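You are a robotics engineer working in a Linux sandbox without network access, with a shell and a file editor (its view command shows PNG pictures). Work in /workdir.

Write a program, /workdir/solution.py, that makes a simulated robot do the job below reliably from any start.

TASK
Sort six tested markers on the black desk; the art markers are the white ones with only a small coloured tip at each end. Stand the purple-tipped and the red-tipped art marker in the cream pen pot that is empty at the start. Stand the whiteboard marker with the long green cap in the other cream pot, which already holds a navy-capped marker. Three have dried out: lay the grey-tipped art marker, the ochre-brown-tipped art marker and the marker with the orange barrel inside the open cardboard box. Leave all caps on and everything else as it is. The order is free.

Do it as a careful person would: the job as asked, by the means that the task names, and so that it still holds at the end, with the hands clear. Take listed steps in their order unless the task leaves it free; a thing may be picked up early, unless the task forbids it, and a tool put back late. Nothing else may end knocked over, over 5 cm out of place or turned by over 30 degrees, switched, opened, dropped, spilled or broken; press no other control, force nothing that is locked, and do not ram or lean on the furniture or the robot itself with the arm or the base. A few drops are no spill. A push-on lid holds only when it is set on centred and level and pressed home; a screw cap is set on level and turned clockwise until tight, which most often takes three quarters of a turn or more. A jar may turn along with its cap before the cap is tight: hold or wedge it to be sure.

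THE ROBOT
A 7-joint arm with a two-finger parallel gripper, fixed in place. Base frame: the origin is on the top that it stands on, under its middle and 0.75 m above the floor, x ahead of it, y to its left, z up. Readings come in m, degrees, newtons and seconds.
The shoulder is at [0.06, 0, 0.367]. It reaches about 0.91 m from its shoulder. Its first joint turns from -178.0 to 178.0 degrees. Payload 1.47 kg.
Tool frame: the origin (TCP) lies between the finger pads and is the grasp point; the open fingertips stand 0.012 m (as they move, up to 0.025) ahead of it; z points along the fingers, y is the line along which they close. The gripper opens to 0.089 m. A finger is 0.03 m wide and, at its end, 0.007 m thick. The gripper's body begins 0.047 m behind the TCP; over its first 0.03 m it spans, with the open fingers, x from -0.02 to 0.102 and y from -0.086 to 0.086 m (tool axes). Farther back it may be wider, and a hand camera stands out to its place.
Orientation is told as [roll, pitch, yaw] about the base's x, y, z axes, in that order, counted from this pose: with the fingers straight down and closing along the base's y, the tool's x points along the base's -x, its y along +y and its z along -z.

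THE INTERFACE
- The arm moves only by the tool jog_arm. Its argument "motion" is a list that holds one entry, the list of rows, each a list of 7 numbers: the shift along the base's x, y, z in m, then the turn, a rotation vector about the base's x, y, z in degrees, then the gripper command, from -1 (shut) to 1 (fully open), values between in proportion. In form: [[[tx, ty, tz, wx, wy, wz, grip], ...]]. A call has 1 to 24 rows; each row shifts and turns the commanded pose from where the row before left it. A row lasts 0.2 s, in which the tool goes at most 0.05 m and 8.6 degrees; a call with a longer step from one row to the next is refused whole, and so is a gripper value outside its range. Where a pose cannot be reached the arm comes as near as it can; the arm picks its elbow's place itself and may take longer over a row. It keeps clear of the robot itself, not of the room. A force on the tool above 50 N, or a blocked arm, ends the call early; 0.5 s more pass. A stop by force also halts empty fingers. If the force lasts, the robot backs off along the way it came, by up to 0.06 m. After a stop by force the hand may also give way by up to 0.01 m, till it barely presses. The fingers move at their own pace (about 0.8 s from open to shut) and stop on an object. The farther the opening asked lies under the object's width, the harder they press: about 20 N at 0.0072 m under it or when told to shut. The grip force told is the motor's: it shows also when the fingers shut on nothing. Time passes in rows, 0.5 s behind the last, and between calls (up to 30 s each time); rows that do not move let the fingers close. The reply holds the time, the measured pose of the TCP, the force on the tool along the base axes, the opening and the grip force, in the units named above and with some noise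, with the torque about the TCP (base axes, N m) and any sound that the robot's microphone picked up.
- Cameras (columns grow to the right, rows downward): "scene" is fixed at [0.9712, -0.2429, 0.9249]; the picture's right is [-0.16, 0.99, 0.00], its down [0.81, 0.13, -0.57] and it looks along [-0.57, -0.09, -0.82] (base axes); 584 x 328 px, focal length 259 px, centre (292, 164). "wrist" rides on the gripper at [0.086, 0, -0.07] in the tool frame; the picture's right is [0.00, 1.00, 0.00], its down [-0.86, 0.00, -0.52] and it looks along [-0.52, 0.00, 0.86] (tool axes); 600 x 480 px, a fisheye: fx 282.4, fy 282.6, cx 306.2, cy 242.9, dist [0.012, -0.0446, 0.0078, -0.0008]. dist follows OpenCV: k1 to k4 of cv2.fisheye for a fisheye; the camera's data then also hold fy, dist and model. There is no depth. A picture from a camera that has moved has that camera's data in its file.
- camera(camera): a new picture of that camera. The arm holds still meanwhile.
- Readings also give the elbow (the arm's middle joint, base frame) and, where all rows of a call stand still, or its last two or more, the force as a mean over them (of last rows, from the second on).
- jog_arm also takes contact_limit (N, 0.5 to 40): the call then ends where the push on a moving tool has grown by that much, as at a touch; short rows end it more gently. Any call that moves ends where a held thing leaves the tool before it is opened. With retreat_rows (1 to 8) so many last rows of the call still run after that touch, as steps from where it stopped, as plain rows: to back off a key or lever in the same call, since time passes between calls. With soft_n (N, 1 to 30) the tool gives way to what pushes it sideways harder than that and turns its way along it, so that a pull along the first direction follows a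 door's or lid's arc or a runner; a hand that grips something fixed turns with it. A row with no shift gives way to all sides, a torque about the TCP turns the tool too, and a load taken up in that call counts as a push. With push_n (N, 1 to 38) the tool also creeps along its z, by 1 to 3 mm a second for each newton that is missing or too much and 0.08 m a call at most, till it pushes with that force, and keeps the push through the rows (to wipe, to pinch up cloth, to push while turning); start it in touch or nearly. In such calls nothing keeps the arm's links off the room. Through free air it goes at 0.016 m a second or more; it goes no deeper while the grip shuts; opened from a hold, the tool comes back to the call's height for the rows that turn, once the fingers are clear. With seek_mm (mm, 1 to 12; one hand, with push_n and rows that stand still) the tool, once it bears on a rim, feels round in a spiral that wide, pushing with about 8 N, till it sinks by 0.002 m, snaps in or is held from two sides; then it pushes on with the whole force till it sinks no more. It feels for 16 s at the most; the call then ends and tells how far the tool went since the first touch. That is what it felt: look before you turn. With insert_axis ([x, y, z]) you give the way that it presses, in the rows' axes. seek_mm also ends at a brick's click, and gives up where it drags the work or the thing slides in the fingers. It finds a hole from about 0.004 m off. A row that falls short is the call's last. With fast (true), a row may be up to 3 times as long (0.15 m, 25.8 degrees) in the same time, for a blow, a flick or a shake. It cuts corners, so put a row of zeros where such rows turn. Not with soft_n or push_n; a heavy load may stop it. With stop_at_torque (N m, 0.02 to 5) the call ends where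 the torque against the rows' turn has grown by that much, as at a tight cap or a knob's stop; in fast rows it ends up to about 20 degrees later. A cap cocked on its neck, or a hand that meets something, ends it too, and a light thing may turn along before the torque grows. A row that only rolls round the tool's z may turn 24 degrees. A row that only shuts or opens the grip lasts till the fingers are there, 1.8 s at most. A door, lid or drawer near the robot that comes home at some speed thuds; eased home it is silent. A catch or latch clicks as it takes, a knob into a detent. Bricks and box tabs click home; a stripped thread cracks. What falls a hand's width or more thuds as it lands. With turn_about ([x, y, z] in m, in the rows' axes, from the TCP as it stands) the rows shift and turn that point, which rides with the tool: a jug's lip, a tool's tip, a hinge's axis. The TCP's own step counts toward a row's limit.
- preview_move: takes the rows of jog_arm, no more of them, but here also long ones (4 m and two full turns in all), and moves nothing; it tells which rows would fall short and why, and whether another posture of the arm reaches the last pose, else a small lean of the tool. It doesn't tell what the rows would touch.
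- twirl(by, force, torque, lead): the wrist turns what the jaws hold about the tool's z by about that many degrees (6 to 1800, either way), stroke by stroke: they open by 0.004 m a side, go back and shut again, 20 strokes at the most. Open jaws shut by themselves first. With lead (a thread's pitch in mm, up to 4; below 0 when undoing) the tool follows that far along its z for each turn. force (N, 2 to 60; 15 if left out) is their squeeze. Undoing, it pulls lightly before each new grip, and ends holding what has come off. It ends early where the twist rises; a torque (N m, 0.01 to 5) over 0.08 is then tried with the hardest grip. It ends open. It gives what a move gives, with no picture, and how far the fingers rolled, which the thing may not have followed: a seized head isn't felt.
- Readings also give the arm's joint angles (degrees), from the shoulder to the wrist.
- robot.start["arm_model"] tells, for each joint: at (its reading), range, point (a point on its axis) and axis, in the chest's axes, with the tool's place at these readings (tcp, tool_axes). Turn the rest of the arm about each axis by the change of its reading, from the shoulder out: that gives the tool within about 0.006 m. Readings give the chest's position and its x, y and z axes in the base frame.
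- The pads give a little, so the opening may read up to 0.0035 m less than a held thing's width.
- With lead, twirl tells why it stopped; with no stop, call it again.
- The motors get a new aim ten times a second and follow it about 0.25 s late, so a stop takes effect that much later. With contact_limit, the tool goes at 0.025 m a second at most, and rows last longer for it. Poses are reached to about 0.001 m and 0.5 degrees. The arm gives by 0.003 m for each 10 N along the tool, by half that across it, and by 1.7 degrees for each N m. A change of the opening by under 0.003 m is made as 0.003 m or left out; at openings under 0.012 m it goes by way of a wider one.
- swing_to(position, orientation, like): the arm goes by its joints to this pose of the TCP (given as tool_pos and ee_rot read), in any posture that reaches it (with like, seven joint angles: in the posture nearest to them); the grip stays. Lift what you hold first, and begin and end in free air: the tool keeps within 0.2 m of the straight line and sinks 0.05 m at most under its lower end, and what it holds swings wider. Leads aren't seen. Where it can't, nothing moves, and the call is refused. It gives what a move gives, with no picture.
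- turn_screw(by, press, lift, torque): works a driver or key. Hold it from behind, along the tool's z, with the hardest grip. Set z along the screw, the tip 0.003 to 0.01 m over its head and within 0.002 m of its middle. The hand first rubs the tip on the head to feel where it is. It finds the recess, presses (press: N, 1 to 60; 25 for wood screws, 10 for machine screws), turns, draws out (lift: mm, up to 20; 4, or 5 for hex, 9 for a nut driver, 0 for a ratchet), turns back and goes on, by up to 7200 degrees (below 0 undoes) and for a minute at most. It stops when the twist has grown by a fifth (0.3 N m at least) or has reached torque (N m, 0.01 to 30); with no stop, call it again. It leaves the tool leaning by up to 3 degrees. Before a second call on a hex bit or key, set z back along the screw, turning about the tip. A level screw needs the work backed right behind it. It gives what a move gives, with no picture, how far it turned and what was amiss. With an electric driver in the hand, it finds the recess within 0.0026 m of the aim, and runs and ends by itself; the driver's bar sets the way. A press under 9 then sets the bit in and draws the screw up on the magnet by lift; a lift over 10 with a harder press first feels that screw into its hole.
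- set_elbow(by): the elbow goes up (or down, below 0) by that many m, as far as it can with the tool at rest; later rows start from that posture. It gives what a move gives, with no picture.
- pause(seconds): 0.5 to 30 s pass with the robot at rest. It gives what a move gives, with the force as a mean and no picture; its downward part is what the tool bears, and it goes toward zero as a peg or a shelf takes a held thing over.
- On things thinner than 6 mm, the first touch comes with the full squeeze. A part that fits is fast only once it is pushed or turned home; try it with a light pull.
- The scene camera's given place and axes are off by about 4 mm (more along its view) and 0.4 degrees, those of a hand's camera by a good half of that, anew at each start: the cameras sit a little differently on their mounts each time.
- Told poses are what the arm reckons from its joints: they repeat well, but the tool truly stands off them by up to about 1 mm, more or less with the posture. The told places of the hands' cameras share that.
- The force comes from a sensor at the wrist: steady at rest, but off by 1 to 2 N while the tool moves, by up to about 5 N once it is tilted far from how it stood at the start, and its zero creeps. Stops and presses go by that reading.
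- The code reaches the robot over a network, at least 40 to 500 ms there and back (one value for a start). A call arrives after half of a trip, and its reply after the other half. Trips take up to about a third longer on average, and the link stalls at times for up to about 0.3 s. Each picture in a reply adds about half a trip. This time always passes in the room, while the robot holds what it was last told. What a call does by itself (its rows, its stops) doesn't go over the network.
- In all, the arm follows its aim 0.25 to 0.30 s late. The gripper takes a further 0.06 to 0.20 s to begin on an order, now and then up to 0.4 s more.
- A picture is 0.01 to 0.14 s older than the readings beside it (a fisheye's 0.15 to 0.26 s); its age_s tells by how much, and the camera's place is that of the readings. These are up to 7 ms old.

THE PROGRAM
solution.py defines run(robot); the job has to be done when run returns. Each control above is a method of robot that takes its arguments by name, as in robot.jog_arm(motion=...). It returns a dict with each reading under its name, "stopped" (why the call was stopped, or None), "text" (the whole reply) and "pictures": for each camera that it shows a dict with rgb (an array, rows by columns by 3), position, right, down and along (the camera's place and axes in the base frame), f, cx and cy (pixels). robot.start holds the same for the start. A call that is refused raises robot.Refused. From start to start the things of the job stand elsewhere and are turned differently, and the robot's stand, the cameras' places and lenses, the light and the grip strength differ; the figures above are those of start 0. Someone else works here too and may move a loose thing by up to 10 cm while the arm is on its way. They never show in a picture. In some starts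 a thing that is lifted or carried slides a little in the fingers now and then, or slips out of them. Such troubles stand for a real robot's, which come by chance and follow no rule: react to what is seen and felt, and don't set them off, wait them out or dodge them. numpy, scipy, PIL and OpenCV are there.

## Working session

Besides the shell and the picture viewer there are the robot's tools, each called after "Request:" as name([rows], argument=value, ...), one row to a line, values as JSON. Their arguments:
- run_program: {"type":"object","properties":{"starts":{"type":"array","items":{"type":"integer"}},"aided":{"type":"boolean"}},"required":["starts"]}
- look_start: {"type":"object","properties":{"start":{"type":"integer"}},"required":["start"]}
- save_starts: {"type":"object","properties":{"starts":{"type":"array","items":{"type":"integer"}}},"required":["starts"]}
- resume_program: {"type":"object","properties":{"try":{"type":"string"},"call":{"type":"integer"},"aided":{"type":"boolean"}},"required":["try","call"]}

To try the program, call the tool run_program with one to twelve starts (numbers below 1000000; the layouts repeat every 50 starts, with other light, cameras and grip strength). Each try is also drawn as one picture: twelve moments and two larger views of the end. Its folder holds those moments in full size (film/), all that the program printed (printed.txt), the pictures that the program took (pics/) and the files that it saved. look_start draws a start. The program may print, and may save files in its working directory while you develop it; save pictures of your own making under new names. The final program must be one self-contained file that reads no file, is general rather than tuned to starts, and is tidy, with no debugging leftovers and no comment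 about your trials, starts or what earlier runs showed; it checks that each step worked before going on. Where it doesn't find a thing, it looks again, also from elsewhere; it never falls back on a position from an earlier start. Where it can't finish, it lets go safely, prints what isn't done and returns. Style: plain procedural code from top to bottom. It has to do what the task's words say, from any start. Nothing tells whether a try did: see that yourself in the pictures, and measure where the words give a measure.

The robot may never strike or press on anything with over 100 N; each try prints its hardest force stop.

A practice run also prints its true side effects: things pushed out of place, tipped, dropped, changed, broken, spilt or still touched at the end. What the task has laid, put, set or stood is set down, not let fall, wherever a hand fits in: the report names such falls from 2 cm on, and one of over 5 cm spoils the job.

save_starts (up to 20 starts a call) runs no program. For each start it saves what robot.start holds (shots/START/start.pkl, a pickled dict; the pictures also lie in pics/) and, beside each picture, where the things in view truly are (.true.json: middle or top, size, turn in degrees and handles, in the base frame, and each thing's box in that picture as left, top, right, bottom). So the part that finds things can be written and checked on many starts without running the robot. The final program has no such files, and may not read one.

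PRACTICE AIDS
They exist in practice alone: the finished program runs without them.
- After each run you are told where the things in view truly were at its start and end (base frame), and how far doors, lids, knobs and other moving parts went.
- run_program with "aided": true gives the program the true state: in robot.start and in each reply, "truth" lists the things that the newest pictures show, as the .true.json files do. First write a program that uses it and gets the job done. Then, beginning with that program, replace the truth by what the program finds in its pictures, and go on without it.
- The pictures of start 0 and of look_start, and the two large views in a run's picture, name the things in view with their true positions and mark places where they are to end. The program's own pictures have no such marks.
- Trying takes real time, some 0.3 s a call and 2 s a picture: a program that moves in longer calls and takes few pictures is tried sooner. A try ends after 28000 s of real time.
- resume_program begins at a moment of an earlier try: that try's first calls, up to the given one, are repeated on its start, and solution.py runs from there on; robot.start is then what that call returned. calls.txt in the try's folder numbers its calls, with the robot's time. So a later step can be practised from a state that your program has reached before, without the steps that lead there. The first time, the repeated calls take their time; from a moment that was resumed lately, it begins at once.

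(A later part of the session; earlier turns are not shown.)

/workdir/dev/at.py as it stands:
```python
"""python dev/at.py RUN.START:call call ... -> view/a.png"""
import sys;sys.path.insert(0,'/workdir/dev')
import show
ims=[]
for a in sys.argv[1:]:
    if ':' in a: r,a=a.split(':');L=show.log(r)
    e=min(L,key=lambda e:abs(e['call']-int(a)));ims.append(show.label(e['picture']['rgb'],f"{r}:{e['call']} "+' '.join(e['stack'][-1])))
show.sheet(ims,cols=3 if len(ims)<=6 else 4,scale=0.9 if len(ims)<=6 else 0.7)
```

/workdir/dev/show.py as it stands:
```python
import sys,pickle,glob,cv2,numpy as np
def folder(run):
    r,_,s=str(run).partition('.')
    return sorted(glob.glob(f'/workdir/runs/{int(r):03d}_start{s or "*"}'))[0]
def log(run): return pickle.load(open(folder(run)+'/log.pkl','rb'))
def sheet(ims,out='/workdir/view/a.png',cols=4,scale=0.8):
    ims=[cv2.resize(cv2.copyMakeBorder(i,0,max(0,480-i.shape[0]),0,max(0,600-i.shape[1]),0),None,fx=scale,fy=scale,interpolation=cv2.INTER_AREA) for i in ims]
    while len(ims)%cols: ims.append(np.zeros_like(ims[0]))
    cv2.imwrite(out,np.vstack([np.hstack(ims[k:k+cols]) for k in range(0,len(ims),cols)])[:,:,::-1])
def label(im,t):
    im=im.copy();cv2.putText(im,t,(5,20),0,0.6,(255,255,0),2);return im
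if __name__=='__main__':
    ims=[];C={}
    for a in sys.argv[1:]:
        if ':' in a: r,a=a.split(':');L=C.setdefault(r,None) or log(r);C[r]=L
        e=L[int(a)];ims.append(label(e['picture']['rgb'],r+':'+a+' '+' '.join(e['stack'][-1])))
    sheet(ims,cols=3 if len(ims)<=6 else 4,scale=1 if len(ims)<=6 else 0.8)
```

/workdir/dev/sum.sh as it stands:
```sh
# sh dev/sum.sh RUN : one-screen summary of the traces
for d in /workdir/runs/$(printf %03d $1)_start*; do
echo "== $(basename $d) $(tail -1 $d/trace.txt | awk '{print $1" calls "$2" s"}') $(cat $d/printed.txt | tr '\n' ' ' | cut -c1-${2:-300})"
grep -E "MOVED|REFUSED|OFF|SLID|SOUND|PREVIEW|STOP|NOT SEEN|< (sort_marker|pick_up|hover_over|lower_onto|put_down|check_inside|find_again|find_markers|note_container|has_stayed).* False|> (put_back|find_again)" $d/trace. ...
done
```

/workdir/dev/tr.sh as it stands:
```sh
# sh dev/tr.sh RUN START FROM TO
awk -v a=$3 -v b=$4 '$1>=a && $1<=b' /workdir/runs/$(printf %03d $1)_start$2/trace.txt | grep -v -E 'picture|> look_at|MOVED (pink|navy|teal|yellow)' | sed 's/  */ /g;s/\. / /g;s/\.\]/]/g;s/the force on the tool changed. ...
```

Request:
run_program(starts=[100,101,102,108,110,111,112,116,127,139])

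```text
start 100: the program ran to its end; ended at 336 s after 208 calls; force stops 0; side effects: none; picture: runs/012_start100/film.png
truly, at the start (base frame, m): purple-tipped art marker middle [0.431, -0.332, 0.007], turned -45.0 degrees; front pen pot middle [0.707, -0.436, 0.057], turned 76.0 degrees; green-capped Fernsteep whiteboard marker middle [0.504, -0.387, 0.008], turned -45.0 degrees; back pen pot middle [0.767, -0.233, 0.057], turned -25.0 degrees; brown-tipped art marker middle [0.53, -0.488, 0.007], turned -45.0 degrees; cardboard box top [0.207, -0.161, 0.003], turned 41.0 degrees; orange permanent marker middle [0.384, -0.267, 0.008], turned -45.0 degrees; grey-tipped art marker middle [0.58, -0.537, 0.007], turned -45.0 degrees; red-tipped art marker middle [0.375, -0.46, 0.007], turned 45.0 degrees; marker cap middle [0.427, -0.224, 0.008], turned -45.0 degrees; paper sheet middle [0.514, -0.12, 0.001], its own corners [[0.334, -0.089, 0.0], [0.545, -0.299, 0.002], [0.693, -0.15, 0.002], [0.482, 0.059, 0.001]], 100% lying open; spare paper sheet middle [0.513, -0.124, 0.0], its own corners [[0.334, -0.09, 0.0], [0.541, -0.304, 0.0], [0.692, -0.158, 0.0], [0.485, 0.056, 0.0]], 100% lying open; fine end cap middle [0.474, -0.29, 0.007], turned -45.0 degrees; chisel end cap middle [0.568, -0.001, 0.007], turned 137.0 degrees; chisel end cap middle [0.556, 0.011, 0.007], turned 138.0 degrees; chisel end cap middle [0.579, -0.012, 0.007], turned 137.0 degrees
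truly, at the end (base frame, m): purple-tipped art marker middle [0.725, -0.428, 0.079], turned -119.0 degrees; front pen pot middle [0.707, -0.436, 0.057], turned 76.0 degrees; green-capped Fernsteep whiteboard marker middle [0.771, -0.22, 0.065], turned -39.0 degrees; back pen pot middle [0.767, -0.233, 0.057], turned -25.0 degrees; brown-tipped art marker middle [0.199, -0.155, 0.011], turned 128.0 degrees; cardboard box top [0.206, -0.161, 0.003], turned 41.0 degrees; orange permanent marker middle [0.183, -0.137, 0.012], turned 133.0 degrees; grey-tipped art marker middle [0.217, -0.174, 0.011], turned 131.0 degrees; red-tipped art marker middle [0.693, -0.444, 0.079], turned -119.0 degrees; fine end cap middle [0.172, -0.214, 0.011], turned 131.0 degrees; cardboard box middle [0.206, -0.161, 0.023], turned 41.0 degrees; fine end cap middle [0.151, -0.192, 0.011], turned 128.0 degrees; marker cap middle [0.139, -0.179, 0.012], turned 133.0 degrees; chisel end cap middle [0.262, -0.135, 0.011], turned -49.0 degrees; chisel end cap middle [0.246, -0.117, 0.011], turned -52.0 degrees; spare paper sheet middle [0.513, -0.124, 0.0], its own corners [[0.334, -0.09, 0.0], [0.541, -0.304, 0.0], [0.692, -0.158, 0.0], [0.485, 0.056, 0.0]], 100% lying open
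cpu 45 real 379

start 101: the program ran to its end; ended at 368 s after 212 calls; force stops 0; side effects: none; picture: runs/012_start101/film.png
truly, at the start (base frame, m): purple-tipped art marker middle [0.54, 0.07, 0.007], turned 0.0 degrees; front pen pot middle [0.807, 0.238, 0.057], turned 161.0 degrees; green-capped Fernsteep whiteboard marker middle [0.63, 0.082, 0.008], turned 0.0 degrees; back pen pot middle [0.707, 0.378, 0.057], turned 20.0 degrees; brown-tipped art marker middle [0.72, 0.03, 0.007], turned 0.0 degrees; cardboard box top [0.288, 0.007, 0.003], turned -161.0 degrees; orange permanent marker middle [0.46, 0.082, 0.008], turned 0.0 degrees; grey-tipped art marker middle [0.79, 0.03, 0.007], turned 0.0 degrees; red-tipped art marker middle [0.59, -0.06, 0.007], turned 90.0 degrees; chisel end cap middle [0.386, 0.401, 0.007], turned -177.0 degrees; chisel end cap middle [0.402, 0.401, 0.007], turned -178.0 degrees; chisel end cap middle [0.418, 0.401, 0.007], turned -178.0 degrees; chisel end cap middle [0.354, 0.4, 0.007], turned -176.0 degrees; chisel end cap middle [0.434, 0.404, 0.007], turned -178.0 degrees; chisel end cap middle [0.338, 0.4, 0.007], turned -176.0 degrees; paper sheet middle [0.448, 0.278, 0.001], its own corners [[0.3, 0.173, 0.0], [0.597, 0.174, 0.002], [0.596, 0.383, 0.002], [0.299, 0.383, 0.001]], 100% lying open
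truly, at the end (base frame, m): purple-tipped art marker middle [0.813, 0.247, 0.079], turned -79.0 degrees; front pen pot middle [0.807, 0.238, 0.057], turned 161.0 degrees; green-capped Fernsteep whiteboard marker middle [0.699, 0.392, 0.065], turned 10.0 degrees; back pen pot middle [0.707, 0.378, 0.057], turned 20.0 degrees; brown-tipped art marker middle [0.298, -0.011, 0.011], turned -70.0 degrees; cardboard box top [0.288, 0.007, 0.003], turned -161.0 degrees; orange permanent marker middle [0.284, 0.028, 0.012], turned 106.0 degrees; grey-tipped art marker middle [0.287, 0.011, 0.011], turned -73.0 degrees; red-tipped art marker middle [0.805, 0.224, 0.079], turned -68.0 degrees; chisel end cap middle [0.345, 0.028, 0.011], turned 107.0 degrees; fine end cap middle [0.354, 0.01, 0.011], turned -70.0 degrees; cardboard box middle [0.288, 0.007, 0.023], turned -161.0 degrees; marker cap middle [0.226, 0.011, 0.012], turned 106.0 degrees; fine end cap middle [0.23, -0.007, 0.011], turned -73.0 degrees; chisel end cap middle [0.241, -0.031, 0.011], turned 110.0 degrees; spare paper sheet middle [0.452, 0.275, 0.0], its own corners [[0.302, 0.172, 0.0], [0.599, 0.169, 0.0], [0.602, 0.379, 0.0], [0.305, 0.382, 0.0]], 100% lying open
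cpu 47 real 412

start 102: the program ran to its end; ended at 491 s after 241 calls; force stops 0; side effects: none; picture: runs/012_start102/film.png
truly, at the start (base frame, m): purple-tipped art marker middle [0.64, 0.07, 0.007], turned 0.0 degrees; front pen pot middle [0.86, 0.247, 0.057], turned 159.0 degrees; green-capped Fernsteep whiteboard marker middle [0.73, 0.082, 0.008], turned 0.0 degrees; back pen pot middle [0.807, 0.378, 0.057], turned 20.0 degrees; brown-tipped art marker middle [0.82, 0.03, 0.007], turned 0.0 degrees; cardboard box top [0.283, 0.102, 0.003], turned 137.0 degrees; orange permanent marker middle [0.56, 0.082, 0.008], turned 0.0 degrees; grey-tipped art marker middle [0.89, 0.03, 0.007], turned 0.0 degrees; red-tipped art marker middle [0.69, -0.06, 0.007], turned 90.0 degrees
truly, at the end (base frame, m): purple-tipped art marker middle [0.868, 0.26, 0.079], turned -69.0 degrees; front pen pot middle [0.86, 0.247, 0.057], turned 159.0 degrees; green-capped Fernsteep whiteboard marker middle [0.813, 0.361, 0.071], turned 105.0 degrees; back pen pot middle [0.808, 0.377, 0.057], turned 20.0 degrees; brown-tipped art marker middle [0.298, 0.115, 0.011], turned -131.0 degrees; cardboard box top [0.283, 0.102, 0.003], turned 137.0 degrees; orange permanent marker middle [0.268, 0.079, 0.012], turned 49.0 degrees; grey-tipped art marker middle [0.277, 0.093, 0.011], turned 48.0 degrees; red-tipped art marker middle [0.847, 0.237, 0.079], turned -62.0 degrees; fine end cap middle [0.343, 0.075, 0.011], turned -131.0 degrees; chisel end cap middle [0.322, 0.053, 0.011], turned -132.0 degrees; cardboard box middle [0.283, 0.102, 0.023], turned 137.0 degrees; chisel end cap middle [0.252, 0.154, 0.011], turned 49.0 degrees; fine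 end cap middle [0.232, 0.133, 0.011], turned 48.0 degrees; marker cap middle [0.222, 0.119, 0.012], turned 49.0 degrees; spare paper sheet middle [0.55, 0.275, 0.0], its own corners [[0.4, 0.173, 0.0], [0.697, 0.168, 0.0], [0.701, 0.378, 0.0], [0.404, 0.383, 0.0]], 100% lying open
cpu 51 real 486

start 108: the program ran to its end; ended at 451 s after 232 calls; force stops 0; side effects: none; picture: runs/012_start108/film.png
truly, at the start (base frame, m): purple-tipped art marker middle [0.64, 0.07, 0.007], turned 0.0 degrees; front pen pot middle [0.881, 0.217, 0.057], turned 47.0 degrees; green-capped Fernsteep whiteboard marker middle [0.73, 0.082, 0.008], turned 0.0 degrees; back pen pot middle [0.807, 0.378, 0.057], turned 20.0 degrees; brown-tipped art marker middle [0.82, 0.03, 0.007], turned 0.0 degrees; cardboard box top [0.277, -0.067, 0.003], turned -16.0 degrees; orange permanent marker middle [0.56, 0.082, 0.008], turned 0.0 degrees; grey-tipped art marker middle [0.89, 0.03, 0.007], turned 0.0 degrees; red-tipped art marker middle [0.69, -0.06, 0.007], turned 90.0 degrees; chisel end cap middle [0.438, 0.4, 0.007], turned -176.0 degrees; chisel end cap middle [0.454, 0.4, 0.007], turned -176.0 degrees; navy-capped Dolmiska whiteboard marker middle [0.385, 0.448, 0.008], turned 4.0 degrees; black-capped Inkwold whiteboard marker middle [0.367, 0.446, 0.008], turned 4.0 degrees; chisel end cap middle [0.486, 0.401, 0.007], turned -177.0 degrees; chisel end cap middle [0.502, 0.401, 0.007], turned -178.0 degrees; teal-tipped art marker middle [0.433, 0.46, 0.007], turned 4.0 degrees
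truly, at the end (base frame, m): purple-tipped art marker middle [0.892, 0.208, 0.079], turned -69.0 degrees; front pen pot middle [0.881, 0.217, 0.057], turned 47.0 degrees; back pen pot middle [0.808, 0.378, 0.057], turned 20.0 degrees; brown-tipped art marker middle [0.269, -0.093, 0.011], turned -110.0 degrees; cardboard box top [0.279, -0.068, 0.003], turned -17.0 degrees; orange permanent marker middle [0.282, -0.041, 0.012], turned -105.0 degrees; grey-tipped art marker middle [0.277, -0.067, 0.011], turned 72.0 degrees; red-tipped art marker middle [0.861, 0.219, 0.079], turned -79.0 degrees; fine end cap middle [0.326, -0.113, 0.011], turned -110.0 degrees; chisel end cap middle [0.334, -0.085, 0.011], turned -108.0 degrees; cardboard box middle [0.279, -0.068, 0.023], turned -17.0 degrees; marker cap middle [0.341, -0.056, 0.012], turned -105.0 degrees; chisel end cap middle [0.213, -0.073, 0.011], turned 70.0 degrees; fine end cap middle [0.22, -0.048, 0.011], turned 72.0 degrees
cpu 50 real 480

start 110: the program ran to its end; ended at 351 s after 209 calls; force stops 0; side effects: none; picture: runs/012_start110/film.png
truly, at the start (base frame, m): purple-tipped art marker middle [0.54, 0.07, 0.007], turned 0.0 degrees; front pen pot middle [0.817, 0.221, 0.057], turned 135.0 degrees; green-capped Fernsteep whiteboard marker middle [0.63, 0.082, 0.008], turned 0.0 degrees; back pen pot middle [0.707, 0.378, 0.057], turned 20.0 degrees; brown-tipped art marker middle [0.72, 0.03, 0.007], turned 0.0 degrees; cardboard box top [0.319, -0.031, 0.003], turned -23.0 degrees; orange permanent marker middle [0.46, 0.082, 0.008], turned 0.0 degrees; grey-tipped art marker middle [0.79, 0.03, 0.007], turned 0.0 degrees; red-tipped art marker middle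 [0.59, -0.06, 0.007], turned 90.0 degrees; cardboard box middle [0.319, -0.031, 0.023], turned -23.0 degrees
truly, at the end (base frame, m): purple-tipped art marker middle [0.836, 0.207, 0.079], turned -70.0 degrees; front pen pot middle [0.817, 0.221, 0.057], turned 135.0 degrees; green-capped Fernsteep whiteboard marker middle [0.703, 0.388, 0.065], turned 7.0 degrees; back pen pot middle [0.707, 0.378, 0.057], turned 20.0 degrees; brown-tipped art marker middle [0.33, -0.008, 0.011], turned -111.0 degrees; cardboard box top [0.321, -0.029, 0.003], turned -22.0 degrees; orange permanent marker middle [0.319, -0.046, 0.012], turned -113.0 degrees; grey-tipped art marker middle [0.322, -0.029, 0.011], turned 66.0 degrees; red-tipped art marker middle [0.814, 0.231, 0.079], turned -64.0 degrees; marker cap middle [0.374, -0.071, 0.012], turned -113.0 degrees; chisel end cap middle [0.377, -0.053, 0.011], turned -114.0 degrees; cardboard box middle [0.321, -0.029, 0.023], turned -22.0 degrees; fine end cap middle [0.387, -0.03, 0.011], turned -111.0 degrees; fine end cap middle [0.266, -0.005, 0.011], turned 66.0 degrees; chisel end cap middle [0.275, 0.014, 0.011], turned 69.0 degrees; spare paper sheet middle [0.45, 0.275, 0.0], its own corners [[0.3, 0.173, 0.0], [0.597, 0.168, 0.0], [0.601, 0.378, 0.0], [0.304, 0.383, 0.0]], 100% lying open
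cpu 43 real 381

start 111: the program ran to its end; ended at 395 s after 199 calls; force stops 0; side effects: none; picture: runs/012_start111/film.png
truly, at the start (base frame, m): purple-tipped art marker middle [0.51, 0.23, 0.007], turned 180.0 degrees; front pen pot middle [0.291, 0.073, 0.057], turned 49.0 degrees; green-capped Fernsteep whiteboard marker middle [0.42, 0.217, 0.008], turned 180.0 degrees; back pen pot middle [0.342, -0.078, 0.057], turned -160.0 degrees; brown-tipped art marker middle [0.33, 0.27, 0.007], turned 180.0 degrees; cardboard box top [0.81, 0.29, 0.003], turned 4.0 degrees; orange permanent marker middle [0.59, 0.217, 0.008], turned 180.0 degrees; grey-tipped art marker middle [0.26, 0.27, 0.007], turned 180.0 degrees; red-tipped art marker middle [0.46, 0.36, 0.007], turned -90.0 degrees; chisel end cap middle [0.26, 0.33, 0.007], turned 0.0 degrees; chisel end cap middle [0.33, 0.33, 0.007], turned 0.0 degrees; chisel end cap middle [0.4, 0.36, 0.007], turned 90.0 degrees; fine end cap middle [0.26, 0.21, 0.007], turned 180.0 degrees
truly, at the end (base frame, m): purple-tipped art marker middle [0.301, 0.074, 0.08], turned -84.0 degrees; front pen pot middle [0.291, 0.073, 0.057], turned 49.0 degrees; green-capped Fernsteep whiteboard marker middle [0.342, -0.062, 0.063], turned 87.0 degrees; back pen pot middle [0.342, -0.078, 0.057], turned -160.0 degrees; brown-tipped art marker middle [0.812, 0.296, 0.011], turned -86.0 degrees; cardboard box top [0.811, 0.288, 0.003], turned 4.0 degrees; orange permanent marker middle [0.804, 0.329, 0.012], turned 95.0 degrees; grey-tipped art marker middle [0.811, 0.269, 0.011], turned -86.0 degrees; red-tipped art marker middle [0.278, 0.077, 0.079], turned -163.0 degrees; chisel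 end cap middle [0.301, 0.074, 0.14], turned 96.0 degrees; fine end cap middle [0.278, 0.077, 0.14], turned -163.0 degrees; marker cap middle [0.326, -0.049, 0.112], turned 87.0 degrees; marker cap middle [0.318, -0.103, 0.118], turned -180.0 degrees; navy-capped Dolmiska whiteboard marker middle [0.327, -0.078, 0.066], turned -180.0 degrees; chisel end cap middle [0.504, -0.101, 0.007], turned 1.0 degrees; black-capped Inkwold pocket-clip whiteboard marker middle [0.454, -0.155, 0.008], turned -179.0 degrees
cpu 43 real 417

start 112: the program ran to its end; ended at 316 s after 200 calls; force stops 0; side effects: none; picture: runs/012_start112/film.png
truly, at the start (base frame, m): purple-tipped art marker middle [0.54, 0.07, 0.007], turned 0.0 degrees; front pen pot middle [0.744, 0.186, 0.057], turned 134.0 degrees; green-capped Fernsteep whiteboard marker middle [0.63, 0.082, 0.008], turned 0.0 degrees; back pen pot middle [0.707, 0.378, 0.057], turned 20.0 degrees; brown-tipped art marker middle [0.72, 0.03, 0.007], turned 0.0 degrees; cardboard box top [0.314, -0.026, 0.003], turned -40.0 degrees; orange permanent marker middle [0.46, 0.082, 0.008], turned 0.0 degrees; grey-tipped art marker middle [0.79, 0.03, 0.007], turned 0.0 degrees; red-tipped art marker middle [0.59, -0.06, 0.007], turned 90.0 degrees; marker cap middle [0.46, 0.143, 0.008], turned 0.0 degrees; cardboard box middle [0.314, -0.026, 0.023], turned -40.0 degrees; chisel end cap middle [0.54, 0.01, 0.007], turned 180.0 degrees; fine end cap middle [0.54, 0.13, 0.007], turned 0.0 degrees; fine end cap middle [0.53, -0.06, 0.007], turned 90.0 degrees; marker cap middle [0.63, 0.136, 0.008], turned 0.0 degrees; spare paper sheet middle [0.45, 0.275, 0.0], its own corners [[0.3, 0.173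, 0.0], [0.597, 0.168, 0.0], [0.601, 0.378, 0.0], [0.304, 0.383, 0.0]], 100% lying open
truly, at the end (base frame, m): purple-tipped art marker middle [0.755, 0.196, 0.079], turned -69.0 degrees; front pen pot middle [0.744, 0.186, 0.057], turned 134.0 degrees; green-capped Fernsteep whiteboard marker middle [0.696, 0.39, 0.065], turned 1.0 degrees; back pen pot middle [0.707, 0.378, 0.057], turned 20.0 degrees; brown-tipped art marker middle [0.326, -0.01, 0.011], turned 49.0 degrees; cardboard box top [0.314, -0.026, 0.003], turned -40.0 degrees; orange permanent marker middle [0.296, -0.046, 0.012], turned -133.0 degrees; grey-tipped art marker middle [0.307, -0.033, 0.011], turned 48.0 degrees; red-tipped art marker middle [0.732, 0.176, 0.079], turned -72.0 degrees; marker cap middle [0.34, -0.087, 0.012], turned -133.0 degrees; chisel end cap middle [0.352, -0.073, 0.011], turned -132.0 degrees; chisel end cap middle [0.372, -0.049, 0.011], turned -131.0 degrees; cardboard box middle [0.314, -0.026, 0.023], turned -40.0 degrees; fine end cap middle [0.262, 0.008, 0.011], turned 48.0 degrees; fine end cap middle [0.281, 0.029, 0.011], turned 49.0 degrees; spare paper sheet middle [0.45, 0.275, 0.0], its own corners [[0.3, 0.173, 0.0], [0.597, 0.168, 0.0], [0.601, 0.378, 0.0], [0.304, 0.383, 0.0]], 100% lying open
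cpu 44 real 353

start 116: the program ran to its end; ended at 647 s after 404 calls; force stops 0; side effects: none; picture: runs/012_start116/film.png
truly, at the start (base frame, m): purple-tipped art marker middle [0.64, 0.07, 0.007], turned 0.0 degrees; front pen pot middle [0.9, 0.21, 0.057], turned -96.0 degrees; green-capped Fernsteep whiteboard marker middle [0.73, 0.082, 0.008], turned 0.0 degrees; back pen pot middle [0.807, 0.378, 0.057], turned 20.0 degrees; brown-tipped art marker middle [0.82, 0.03, 0.007], turned 0.0 degrees; cardboard box top [0.27, -0.052, 0.003], turned 13.0 degrees; orange permanent marker middle [0.56, 0.082, 0.008], turned 0.0 degrees; grey-tipped art marker middle [0.89, 0.03, 0.007], turned 0.0 degrees; red-tipped art marker middle [0.69, -0.06, 0.007], turned 90.0 degrees
truly, at the end (base frame, m): purple-tipped art marker middle [0.912, 0.219, 0.079], turned -72.0 degrees; front pen pot middle [0.9, 0.21, 0.057], turned -96.0 degrees; green-capped Fernsteep whiteboard marker middle [0.805, 0.38, 0.065], turned -59.0 degrees; back pen pot middle [0.808, 0.378, 0.057], turned 20.0 degrees; brown-tipped art marker middle [0.267, -0.025, 0.011], turned -77.0 degrees; cardboard box top [0.27, -0.055, 0.003], turned 12.0 degrees; orange permanent marker middle [0.269, -0.047, 0.012], turned 103.0 degrees; grey-tipped art marker middle [0.277, -0.072, 0.011], turned 101.0 degrees; red-tipped art marker middle [0.883, 0.209, 0.079], turned -81.0 degrees; fine end cap middle [0.326, -0.011, 0.011], turned -77.0 degrees; chisel end cap middle [0.336, -0.061, 0.011], turned -79.0 degrees; cardboard box middle [0.27, -0.055, 0.023], turned 12.0 degrees; chisel end cap middle [0.209, -0.038, 0.011], turned 103.0 degrees; marker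 cap middle [0.21, -0.061, 0.012], turned 103.0 degrees; fine end cap middle [0.218, -0.084, 0.011], turned 101.0 degrees; spare paper sheet middle [0.55, 0.275, 0.0], its own corners [[0.4, 0.173, 0.0], [0.697, 0.168, 0.0], [0.701, 0.378, 0.0], [0.404, 0.383, 0.0]], 100% lying open
cpu 80 real 685

start 127: the program ran to its end; ended at 368 s after 213 calls; force stops 0; side effects: none; picture: runs/012_start127/film.png
truly, at the start (base frame, m): purple-tipped art marker middle [0.333, 0.431, 0.007], turned 45.0 degrees; front pen pot middle [0.418, 0.709, 0.057], turned 163.0 degrees; green-capped Fernsteep whiteboard marker middle [0.387, 0.504, 0.008], turned 45.0 degrees; back pen pot middle [0.233, 0.767, 0.057], turned 65.0 degrees; brown-tipped art marker middle [0.488, 0.53, 0.007], turned 45.0 degrees; cardboard box top [0.222, 0.184, 0.003], turned 159.0 degrees; orange permanent marker middle [0.267, 0.384, 0.008], turned 45.0 degrees; grey-tipped art marker middle [0.538, 0.58, 0.007], turned 45.0 degrees; red-tipped art marker middle [0.46, 0.375, 0.007], turned 135.0 degrees; chisel end cap middle [0.375, 0.389, 0.007], turned -135.0 degrees; fine end cap middle [0.417, 0.332, 0.007], turned 135.0 degrees; fine end cap middle [0.29, 0.474, 0.007], turned 45.0 degrees; chisel end cap middle [0.502, 0.417, 0.007], turned -45.0 degrees; marker cap middle [0.224, 0.426, 0.008], turned 45.0 degrees; marker cap middle [0.35, 0.541, 0.008], turned 45.0 degrees; chisel end cap middle [0.531, 0.488, 0.007], turned -135.0 degrees
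truly, at the end (base frame, m): purple-tipped art marker middle [0.432, 0.716, 0.079], turned -22.0 degrees; front pen pot middle [0.418, 0.709, 0.057], turned 163.0 degrees; green-capped Fernsteep whiteboard marker middle [0.239, 0.759, 0.061], turned -18.0 degrees; back pen pot middle [0.234, 0.767, 0.057], turned 65.0 degrees; brown-tipped art marker middle [0.231, 0.205, 0.011], turned 72.0 degrees; cardboard box top [0.222, 0.184, 0.003], turned 159.0 degrees; orange permanent marker middle [0.213, 0.164, 0.012], turned -113.0 degrees; grey-tipped art marker middle [0.221, 0.18, 0.011], turned 69.0 degrees; red-tipped art marker middle [0.408, 0.707, 0.079], turned -19.0 degrees; cardboard box middle [0.222, 0.184, 0.023], turned 159.0 degrees; chisel end cap middle [0.288, 0.186, 0.011], turned -108.0 degrees; chisel end cap middle [0.277, 0.158, 0.011], turned -111.0 degrees; fine end cap middle [0.174, 0.224, 0.011], turned 72.0 degrees; marker cap middle [0.268, 0.14, 0.012], turned -113.0 degrees; fine end cap middle [0.165, 0.201, 0.011], turned 69.0 degrees; spare paper sheet middle [0.124, 0.513, 0.0], its own corners [[0.09, 0.334, 0.0], [0.304, 0.541, 0.0], [0.158, 0.692, 0.0], [-0.056, 0.486, 0.0]], 100% lying open
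cpu 43 real 391

start 139: the program ran to its end; ended at 347 s after 196 calls; force stops 0; side effects: none; picture: runs/012_start139/film.png
truly, at the start (base frame, m): purple-tipped art marker middle [0.51, 0.23, 0.007], turned 180.0 degrees; front pen pot middle [0.292, 0.068, 0.057], turned 159.0 degrees; green-capped Fernsteep whiteboard marker middle [0.42, 0.217, 0.008], turned 180.0 degrees; back pen pot middle [0.342, -0.078, 0.057], turned -160.0 degrees; brown-tipped art marker middle [0.33, 0.27, 0.007], turned 180.0 degrees; cardboard box top [0.812, 0.33, 0.003], turned 178.0 degrees; orange permanent marker middle [0.59, 0.217, 0.008], turned 180.0 degrees; grey-tipped art marker middle [0.26, 0.27, 0.007], turned 180.0 degrees; red-tipped art marker middle [0.46, 0.36, 0.007], turned -90.0 degrees; marker cap middle [0.42, 0.164, 0.008], turned 180.0 degrees; fine end cap middle [0.51, 0.17, 0.007], turned 180.0 degrees; fine end cap middle [0.33, 0.21, 0.007], turned 180.0 degrees; chisel end cap middle [0.51, 0.29, 0.007], turned 0.0 degrees; marker cap middle [0.319, -0.103, 0.118], turned 180.0 degrees; fine end cap middle [0.26, 0.21, 0.007], turned 180.0 degrees; marker cap middle [0.59, 0.157, 0.008], turned 180.0 degrees
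truly, at the end (base frame, m): purple-tipped art marker middle [0.301, 0.066, 0.08], turned -74.0 degrees; front pen pot middle [0.292, 0.068, 0.057], turned 159.0 degrees; green-capped Fernsteep whiteboard marker middle [0.343, -0.065, 0.061], turned 104.0 degrees; back pen pot middle [0.342, -0.078, 0.057], turned -160.0 degrees; brown-tipped art marker middle [0.81, 0.342, 0.011], turned -89.0 degrees; cardboard box top [0.812, 0.33, 0.003], turned 178.0 degrees; orange permanent marker middle [0.81, 0.359, 0.012], turned -89.0 degrees; grey-tipped art marker middle [0.809, 0.311, 0.011], turned -90.0 degrees; red-tipped art marker middle [0.286, 0.081, 0.079], turned 149.0 degrees; chisel end cap middle [0.301, 0.066, 0.14], turned 106.0 degrees; fine end cap middle [0.286, 0.081, 0.14], turned 149.0 degrees; marker cap middle [0.319, -0.057, 0.108], turned 104.0 degrees; marker cap middle [0.318, -0.103, 0.118], turned -177.0 degrees; navy-capped Dolmiska whiteboard marker middle [0.326, -0.078, 0.066], turned -177.0 degrees; chisel end cap middle [0.504, -0.101, 0.007], turned 1.0 degrees; black-capped Inkwold pocket-clip whiteboard marker middle [0.454, -0.155, 0.008], turned -179.0 degrees
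cpu 43 real 391
```

```bash
cd /workdir && sh dev/sum.sh 12 200 30
```

```text
== 012_start100 208 calls 336.0 s cpu 45 real 379 
 52 73.9 swing [ 0.242 -0.249 0.164] [-69 1 13 144 4 54 -84] w 0.0316 OFF [-14 0 14 -0 -0 0 0] 
126 203.6 REFUSED swing_to it found no way there; nothing moved
127 206.5 < lower_onto navy pot False 
131 209.7 REFUSED swing_to it found no way there; nothing moved
132 213.0 < lower_onto navy pot False 
== 012_start101 212 calls 368.0 s cpu 47 real 412 
 44 66.1 jog [0.304 0.028 0.035] [ -9 19 11 158 3 20 162] w 0.0155 F [0.9 0.2 0.4] STOP stopped in row 13: the force on the tool changed by as much as was asked; the comm
 67 105.8 REFUSED swing_to it found no way there; nothing moved
175 304.3 swing [0.368 0.052 0.225] [ 4 -6 -1 141 11 65 146] w 0.0000 STOP the held thing left the tool; the commanded pose is now the measured one
175 304.3 SOUND heard: thud
177 308.0 < put_down box False 
177 308.0 > put_back
177 308.0 < sort_marker grey False 
177 308.0 > find_again grey
186 324.9 swing [0.259 0.257 0.155] [ 27 2 24 146 4 46 -163] w 0.0324 OFF [-13 0 13 -0 -0 0 0] 
== 012_start102 241 calls 489.8 s cpu 51 real 486 
 75 138.1 REFUSED swing_to it found no way there; nothing moved
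137 269.9 REFUSED swing_to it found no way there; nothing moved
139 276.3 REFUSED swing_to it found no way there; nothing moved
141 280.6 REFUSED swing_to it found no way there; nothing moved
== 012_start108 232 calls 450.7 s cpu 50 real 480 
 42 71.7 jog [ 0.258 -0.047 0.035] [-53 19 26 163 9 20 156] w 0.0155 F [-0.3 0.4 0.6] STOP stopped in row 13: the force on the tool changed by as much as was asked; the c
100 183.9 jog [0.838 0.212 0.145] [ 22 64 -14 75 -23 -12 -145] w 0.0148 F [-0.2 -0.2 0.7] STOP stopped in row 23: the force on the tool changed by as much as was asked; t
120 227.1 REFUSED swing_to it found no way there; nothing moved
121 231.7 < lower_onto navy pot False 
125 235.1 REFUSED swing_to it found no way there; nothing moved
126 239.4 < lower_onto navy pot False 
127 239.4 REFUSED swing_to it found no way there; nothing moved
131 244.7 REFUSED swing_to it found no way there; nothing moved
184 353.6 jog [ 0.273 -0.087 0.034] [ -10 18 -8 159 -24 21 -153] w 0.0144 F [-0.1 -0.2 0.8] STOP stopped in row 13: the force on the tool changed by as much as was asked;
== 012_start110 209 calls 350.5 s cpu 43 real 381 
 48 64.3 jog [ 0.299 -0.036 0.034] [ 5 18 -10 160 -23 17 -136] w 0.0156 F [-0.3 0 1.1] STOP stopped in row 13: the force on the tool changed by as much as was asked; the 
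105 165.2 REFUSED swing_to it found no way there; nothing moved
173 289.6 jog [ 0.331 -0.008 0.032] [ -3 19 4 159 31 9 -10] w 0.0150 F [-0.3 0 0.1] STOP stopped in row 13: the force on the tool changed by as much as was asked; the com
== 012_start111 199 calls 394.5 s cpu 43 real 417 
== 012_start112 200 calls 316.3 s cpu 44 real 353 
165 264.0 jog [ 0.328 -0.011 0.033] [ -16 19 13 159 29 11 -172] w 0.0149 F [0.6 0 1.2] STOP stopped in row 13: the force on the tool changed by as much as was asked; the 
== 012_start116 404 calls 647.0 s cpu 80 real 685 
 48 73.0 jog [ 0.262 -0.039 0.08 ] [-16 5 3 163 5 35 146] w 0.0156 F [ 0.2 -0.3 -0.3] STOP stopped in row 5: the force on the tool changed by as much as was asked; the co
 49 76.0 < lower_onto box False 
 62 91.8 jog [ 0.267 -0.038 0.079] [-14 6 2 162 5 34 146] w 0.0156 F [ 0 -0.2 -0.4] STOP stopped in row 6: the force on the tool changed by as much as was asked; the comm
 63 94.9 < lower_onto box False 
 76 109.5 jog [ 0.264 -0.038 0.075] [-12 6 -0 162 6 34 145] w 0.0156 F [ 0.1 -0.4 -0.4] STOP stopped in row 7: the force on the tool changed by as much as was asked; the 
 77 112.8 < lower_onto box False 
 88 124.8 jog [ 0.265 -0.036 0.071] [-12 7 -0 162 6 32 146] w 0.0156 F [ 0 -0.2 -0.3] STOP stopped in row 7: the force on the tool changed by as much as was asked; the co
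 89 128.2 < lower_onto box False 
 89 128.2 < put_down box False 
 89 128.2 > put_back
 98 139.2 jog [0.557 0.059 0.033] [ 14 45 -4 103 -9 47 146] w 0.0156 F [-0.4 0.3 0 ] STOP stopped in row 13: the force on the tool changed by as much as was asked; the co
100 145.9 < sort_marker orange False 
100 145.9 > find_again orange
124 180.6 jog [ 0.269 -0.037 0.076] [ -6 6 -6 162 9 33 147] w 0.0156 F [ 0.2 -0.2 -0.1] STOP stopped in row 6: the force on the tool changed by as much as was asked; the 
125 183.8 < lower_onto box False 
136 196.5 jog [ 0.266 -0.038 0.073] [ -6 7 -6 162 9 33 145] w 0.0156 F [ 0.3 -0.2 -0.1] STOP stopped in row 7: the force on the tool changed by as much as was asked; the 
137 199.9 < lower_onto box False 
148 212.4 jog [ 0.269 -0.037 0.075] [-11 6 -1 162 6 33 147] w 0.0156 F [-0.1 -0.2 -0.2] STOP stopped in row 7: the force on the tool changed by as much as was asked; the 
149 215.7 < lower_onto box False 
162 230.4 jog [ 0.267 -0.037 0.069] [ -8 8 -4 162 8 32 147] w 0.0156 F [ 0.2 -0.3 -0.2] STOP stopped in row 8: the force on the tool changed by as much as was asked; the 
163 234.1 < lower_onto box False 
174 246.2 jog [ 0.27 -0.035 0.065] [-13 9 2 162 5 30 148] w 0.0156 F [ 0 -0.1 0 ] STOP stopped in row 9: the force on the tool changed by as much as was asked; the comman
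175 249.9 < lower_onto box False 
175 249.9 < put_down box False 
175 249.9 > put_back
182 258.7 SLID [[63.416, 0.0, 43.201], [-76.702, 0.0, -1.25]] [[63.602, 0.0, 31.185], [-82.274, 0.0, 13.043]]
183 260.3 < lower_onto desk False 
191 268.8 jog [0.56 0.054 0.034] [ 7 44 -1 104 2 46 118] w 0.0156 F [ 0 0 -0.3] STOP stopped in row 13: the force on the tool changed by as much as was asked; the command
193 275.0 < sort_marker orange False 
193 275.0 > find_again orange
== 012_start127 213 calls 367.1 s cpu 43 real 391 
== 012_start139 196 calls 347.0 s cpu 43 real 391 
```

```bash
cd /workdir && sh dev/tr.sh 12 116 24 64; echo ...; sh dev/tr.sh 12 116 176 200;  grep -n "sort_marker\|put_down" runs/012_start116/trace.txt | cut -c1-80
```

```text
 24 27.6 jog [0.619 0.15 0.267] [ 29 20 -9 104 -18 52 78] w 0.0316 F [-0.2 0.4 0.1] 
 25 32.9 swing [0.588 0.108 0.194] [ 5 22 6 112 -1 45 -11] w 0.0316 
 26 35.5 swing [0.562 0.068 0.155] [ -17 23 20 121 17 37 -100] w 0.0316 
 28 39.2 < note_marker purple True 0.84 
 28 39.2 < note_marker orange True 0.76 
 28 39.2 < hover_over orange True 
 29 39.2 jog [0.559 0.064 0.07 ] [ -16 35 19 120 15 27 -103] w 0.0316 F [ 0.6 -0.2 0 ] 
 30 42.2 jog [0.56 0.066 0.03 ] [ -16 41 18 118 14 23 -104] w 0.0316 F [ 0.5 -0.1 0 ] 
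 31 44.4 jog [0.56 0.066 0.03 ] [ -16 41 19 119 14 23 -104] w 0.0156 F [ 0.7 -0.2 0.2] 
 32 45.7 jog [0.559 0.066 0.154] [ -17 23 20 121 17 38 -102] w 0.0156 F [ 0.5 -0.1 -0.6] 
 32 47.4 < pick_up orange True 
 32 47.4 > put_down box
 32 47.4 < plan_rest orange box ([0.002, 0.021, 0.039, 0.002, 0.221], 1.500) 
 33 47.4 swing [0.494 0.032 0.174] [-11 12 11 130 11 45 -16] w 0.0156 
 34 51.3 swing [ 0.425 -0.003 0.193] [ -6 1 4 138 4 52 73] w 0.0156 
 35 53.9 swing [ 0.354 -0.035 0.208] [-13 -10 9 147 -3 59 160] w 0.0156 
 37 57.8 < note_held None 
 37 57.8 < note_container box True 0.76 
 37 57.8 < note_contents box None 
 37 57.8 < note_cap False 
 37 57.8 < plan_rest orange box ([0.002, 0.021, -0.02, 0.003, 0.239], 1.533) 
 38 57.8 swing [ 0.385 -0.071 0.214] [-17 3 3 132 3 70 140] w 0.0156 
 40 62.7 < note_held None 
 40 62.7 < note_container box True 0.77 
 40 62.7 < note_contents box None 
 40 62.7 < note_cap True 
 40 62.7 < plan_rest orange box ([0.001, 0.021, 0.021, 0.002, 0.236], 1.526) 
 40 62.7 > lower_onto box
 41 62.7 swing [ 0.263 -0.039 0.132] [-16 -8 3 162 5 48 146] w 0.0156 
 43 67.8 < note_held None 
 43 67.8 < still_in_line box True 
 44 67.8 jog [ 0.262 -0.038 0.101] [-16 -1 3 163 5 40 146] w 0.0156 F [ 0.1 -0.3 -0.1] 
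 46 71.4 < note_held None 
 46 71.4 < has_stayed box True 0.82 
 46 71.4 < still_in_line box True 
 47 71.4 jog [ 0.263 -0.038 0.097] [-16 0 3 163 5 39 146] w 0.0156 F [-0.1 -0.4 -0.3] 
 48 73.0 jog [ 0.262 -0.039 0.08 ] [-16 5 3 163 5 35 146] w 0.0156 F [ 0.2 -0.3 -0.3] STOP stopped in row 5: 
 49 74.7 jog [ 0.262 -0.039 0.132] [-16 -8 3 163 5 48 146] w 0.0156 F [ 0.1 -0.4 -0.4] 
 49 76.0 < lower_onto box False 
 50 76.0 swing [0.279 0.017 0.155] [ 7 -9 5 158 -9 55 153] w 0.0156 
 51 78.2 swing [0.296 0.085 0.189] [ 28 -9 10 153 -23 63 159] w 0.0156 
 53 80.6 < note_held None 
 53 80.6 < note_container box True 0.79 
 53 80.6 < note_contents box None 
 53 80.6 < plan_rest orange box ([0.002, 0.021, 0.039, 0.002, 0.219], 1.499) 
 53 80.6 > lower_onto box
 54 80.6 swing [0.282 0.018 0.155] [ 7 -8 5 158 -10 55 154] w 0.0156 
 55 83.5 swing [ 0.267 -0.037 0.132] [-15 -8 2 162 4 47 148] w 0.0156 
 57 86.7 < note_held None 
 57 86.7 < still_in_line box True 
 58 86.7 jog [ 0.267 -0.039 0.101] [-15 -1 2 163 4 39 147] w 0.0156 F [ 0.1 -0.3 -0.2] 
 60 90.2 < note_held None 
 60 90.2 < has_stayed box True 0.85 
 60 90.2 < still_in_line box True 
 61 90.2 jog [ 0.267 -0.038 0.098] [-15 1 2 162 4 39 147] w 0.0156 F [ 0.1 -0.4 -0.3] 
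 62 91.8 jog [ 0.267 -0.038 0.079] [-14 6 2 162 5 34 146] w 0.0156 F [ 0 -0.2 -0.4] STOP stopped in row 6: 
 63 93.7 jog [ 0.267 -0.038 0.132] [-14 -8 2 162 4 47 148] w 0.0156 F [ 0.1 -0.3 -0.4] 
 63 94.9 < lower_onto box False 
 64 94.9 swing [ 0.296 -0.077 0.172] [-37 -13 14 157 13 54 143] w 0.0156 
...
176 249.9 swing [ 0.428 -0.012 0.145] [ 2 13 -3 132 -0 54 146] w 0.0156 
177 252.5 swing [0.56 0.06 0.13] [ 17 34 -8 102 -4 60 142] w 0.0156 
179 255.1 < note_held None 
179 255.1 < still_in_line desk True 
180 255.1 jog [0.56 0.061 0.098] [ 17 38 -8 102 -3 56 143] w 0.0156 F [-0.2 0.2 -0.2] 
182 258.7 SLID [[63.416, 0.0, 43.201], [-76.702, 0.0, -1.25]] [[63.602, 0.0, 31.185], [-82.274, 0.0, 13.043]]
182 258.7 < note_held None 
182 258.7 < still_in_line desk False 
183 258.7 jog [0.56 0.061 0.13 ] [ 18 34 -9 102 -4 60 142] w 0.0156 F [-0.4 0 -0.3] 
183 260.3 < lower_onto desk False 
183 260.3 < plan_rest orange desk ([0.0, -0.0, 2.72, 0.0, 0.211], 0.006) 
183 260.3 > lower_onto desk
184 260.3 swing [0.56 0.054 0.131] [ 8 32 -1 105 1 57 120] w 0.0156 
186 263.9 < note_held None 
186 263.9 < still_in_line desk True 
187 263.9 jog [0.56 0.054 0.098] [ 8 36 -2 105 1 53 120] w 0.0156 F [-0.1 0.1 0 ] 
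189 267.4 < note_held None 
189 267.4 < still_in_line desk True 
190 267.4 jog [0.562 0.054 0.094] [ 8 36 -2 105 1 53 120] w 0.0156 F [-0.1 -0.1 0 ] 
191 268.8 jog [0.56 0.054 0.034] [ 7 44 -1 104 2 46 118] w 0.0156 F [ 0 0 -0.3] STOP stopped in row 13: 
192 272.3 jog [0.56 0.054 0.034] [ 7 44 -1 104 2 46 119] w 0.0216 F [0 0 0] 
193 273.4 jog [0.56 0.054 0.131] [ 9 32 -3 106 2 56 119] w 0.0216 F [ 0.1 -0.1 -0.1] 
193 275.0 < lower_onto desk True 
193 275.0 < put_back None 
193 275.0 < sort_marker orange False 
193 275.0 > find_again orange
193 275.0 > find_markers
194 275.0 jog [0.561 0.054 0.13 ] [ 8 32 -3 105 2 56 119] w 0.0888 F [0 0 0.2] 
195 276.7 swing [0.568 0.118 0.264] [ 23 20 -4 101 -16 69 125] w 0.0888 
197 279.2 < note_marker red True 0.82 
197 279.2 < note_marker purple True 0.85 
197 279.2 < note_marker brown True 0.83 
197 279.2 < note_marker green True 0.82 
197 279.2 < note_marker orange True 0.81 
197 279.2 < find_markers True 
197 279.2 < find_again orange True 
197 279.2 > sort_marker purple
197 279.2 < plan_grip purple empty pot (1, [0.681, 0.025, 0.0], 0.105) 
197 279.2 > pick_up purple
197 279.2 > hover_over purple
198 279.2 jog [0.568 0.118 0.263] [ 23 20 -3 101 -16 69 125] w 0.0324 F [-0.6 0.6 0.1] 
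199 283.8 swing [0.641 0.123 0.155] [ 38 51 -20 78 -21 71 123] w 0.0324 
40: 23  27.6  > sort_marker orange
56: 32  47.4   > put_down box
157: 89 128.2   < put_down box False  
176:100 145.9  < sort_marker orange False  
190:104 150.6  > sort_marker orange
206:112 166.3   > put_down box
317:175 249.9   < put_down box False  
349:193 275.0  < sort_marker orange False  
363:197 279.2  > sort_marker purple
380:205 294.1   > put_down empty pot
406:220 324.8   < put_down empty pot True  
417:225 332.5  < sort_marker purple True  
418:225 332.5  > sort_marker red
436:235 349.7   > put_down empty pot
466:253 384.4   < put_down empty pot True  
478:258 391.5  < sort_marker red True  
479:258 391.5  > sort_marker green
495:267 409.5   > put_down navy pot
524:284 441.6   < put_down navy pot True  
536:289 448.1  < sort_marker green True  
537:289 448.1  > sort_marker brown
579:313 494.4   > put_down box
605:328 518.2   < put_down box True  
614:332 522.3  < sort_marker brown True  
615:332 522.3  > sort_marker grey
655:356 571.1   > put_down box
681:371 597.1   < put_down box True  
690:375 602.0  < sort_marker grey True  
691:375 602.0  > sort_marker orange
706:384 619.0   > put_down box
739:400 642.7   < put_down box True  
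748:404 647.0  < sort_marker orange True  
```

```bash
cd /workdir && python dev/at.py 12.116:31 39 43 46 182 187
```

```text
(no output)
```

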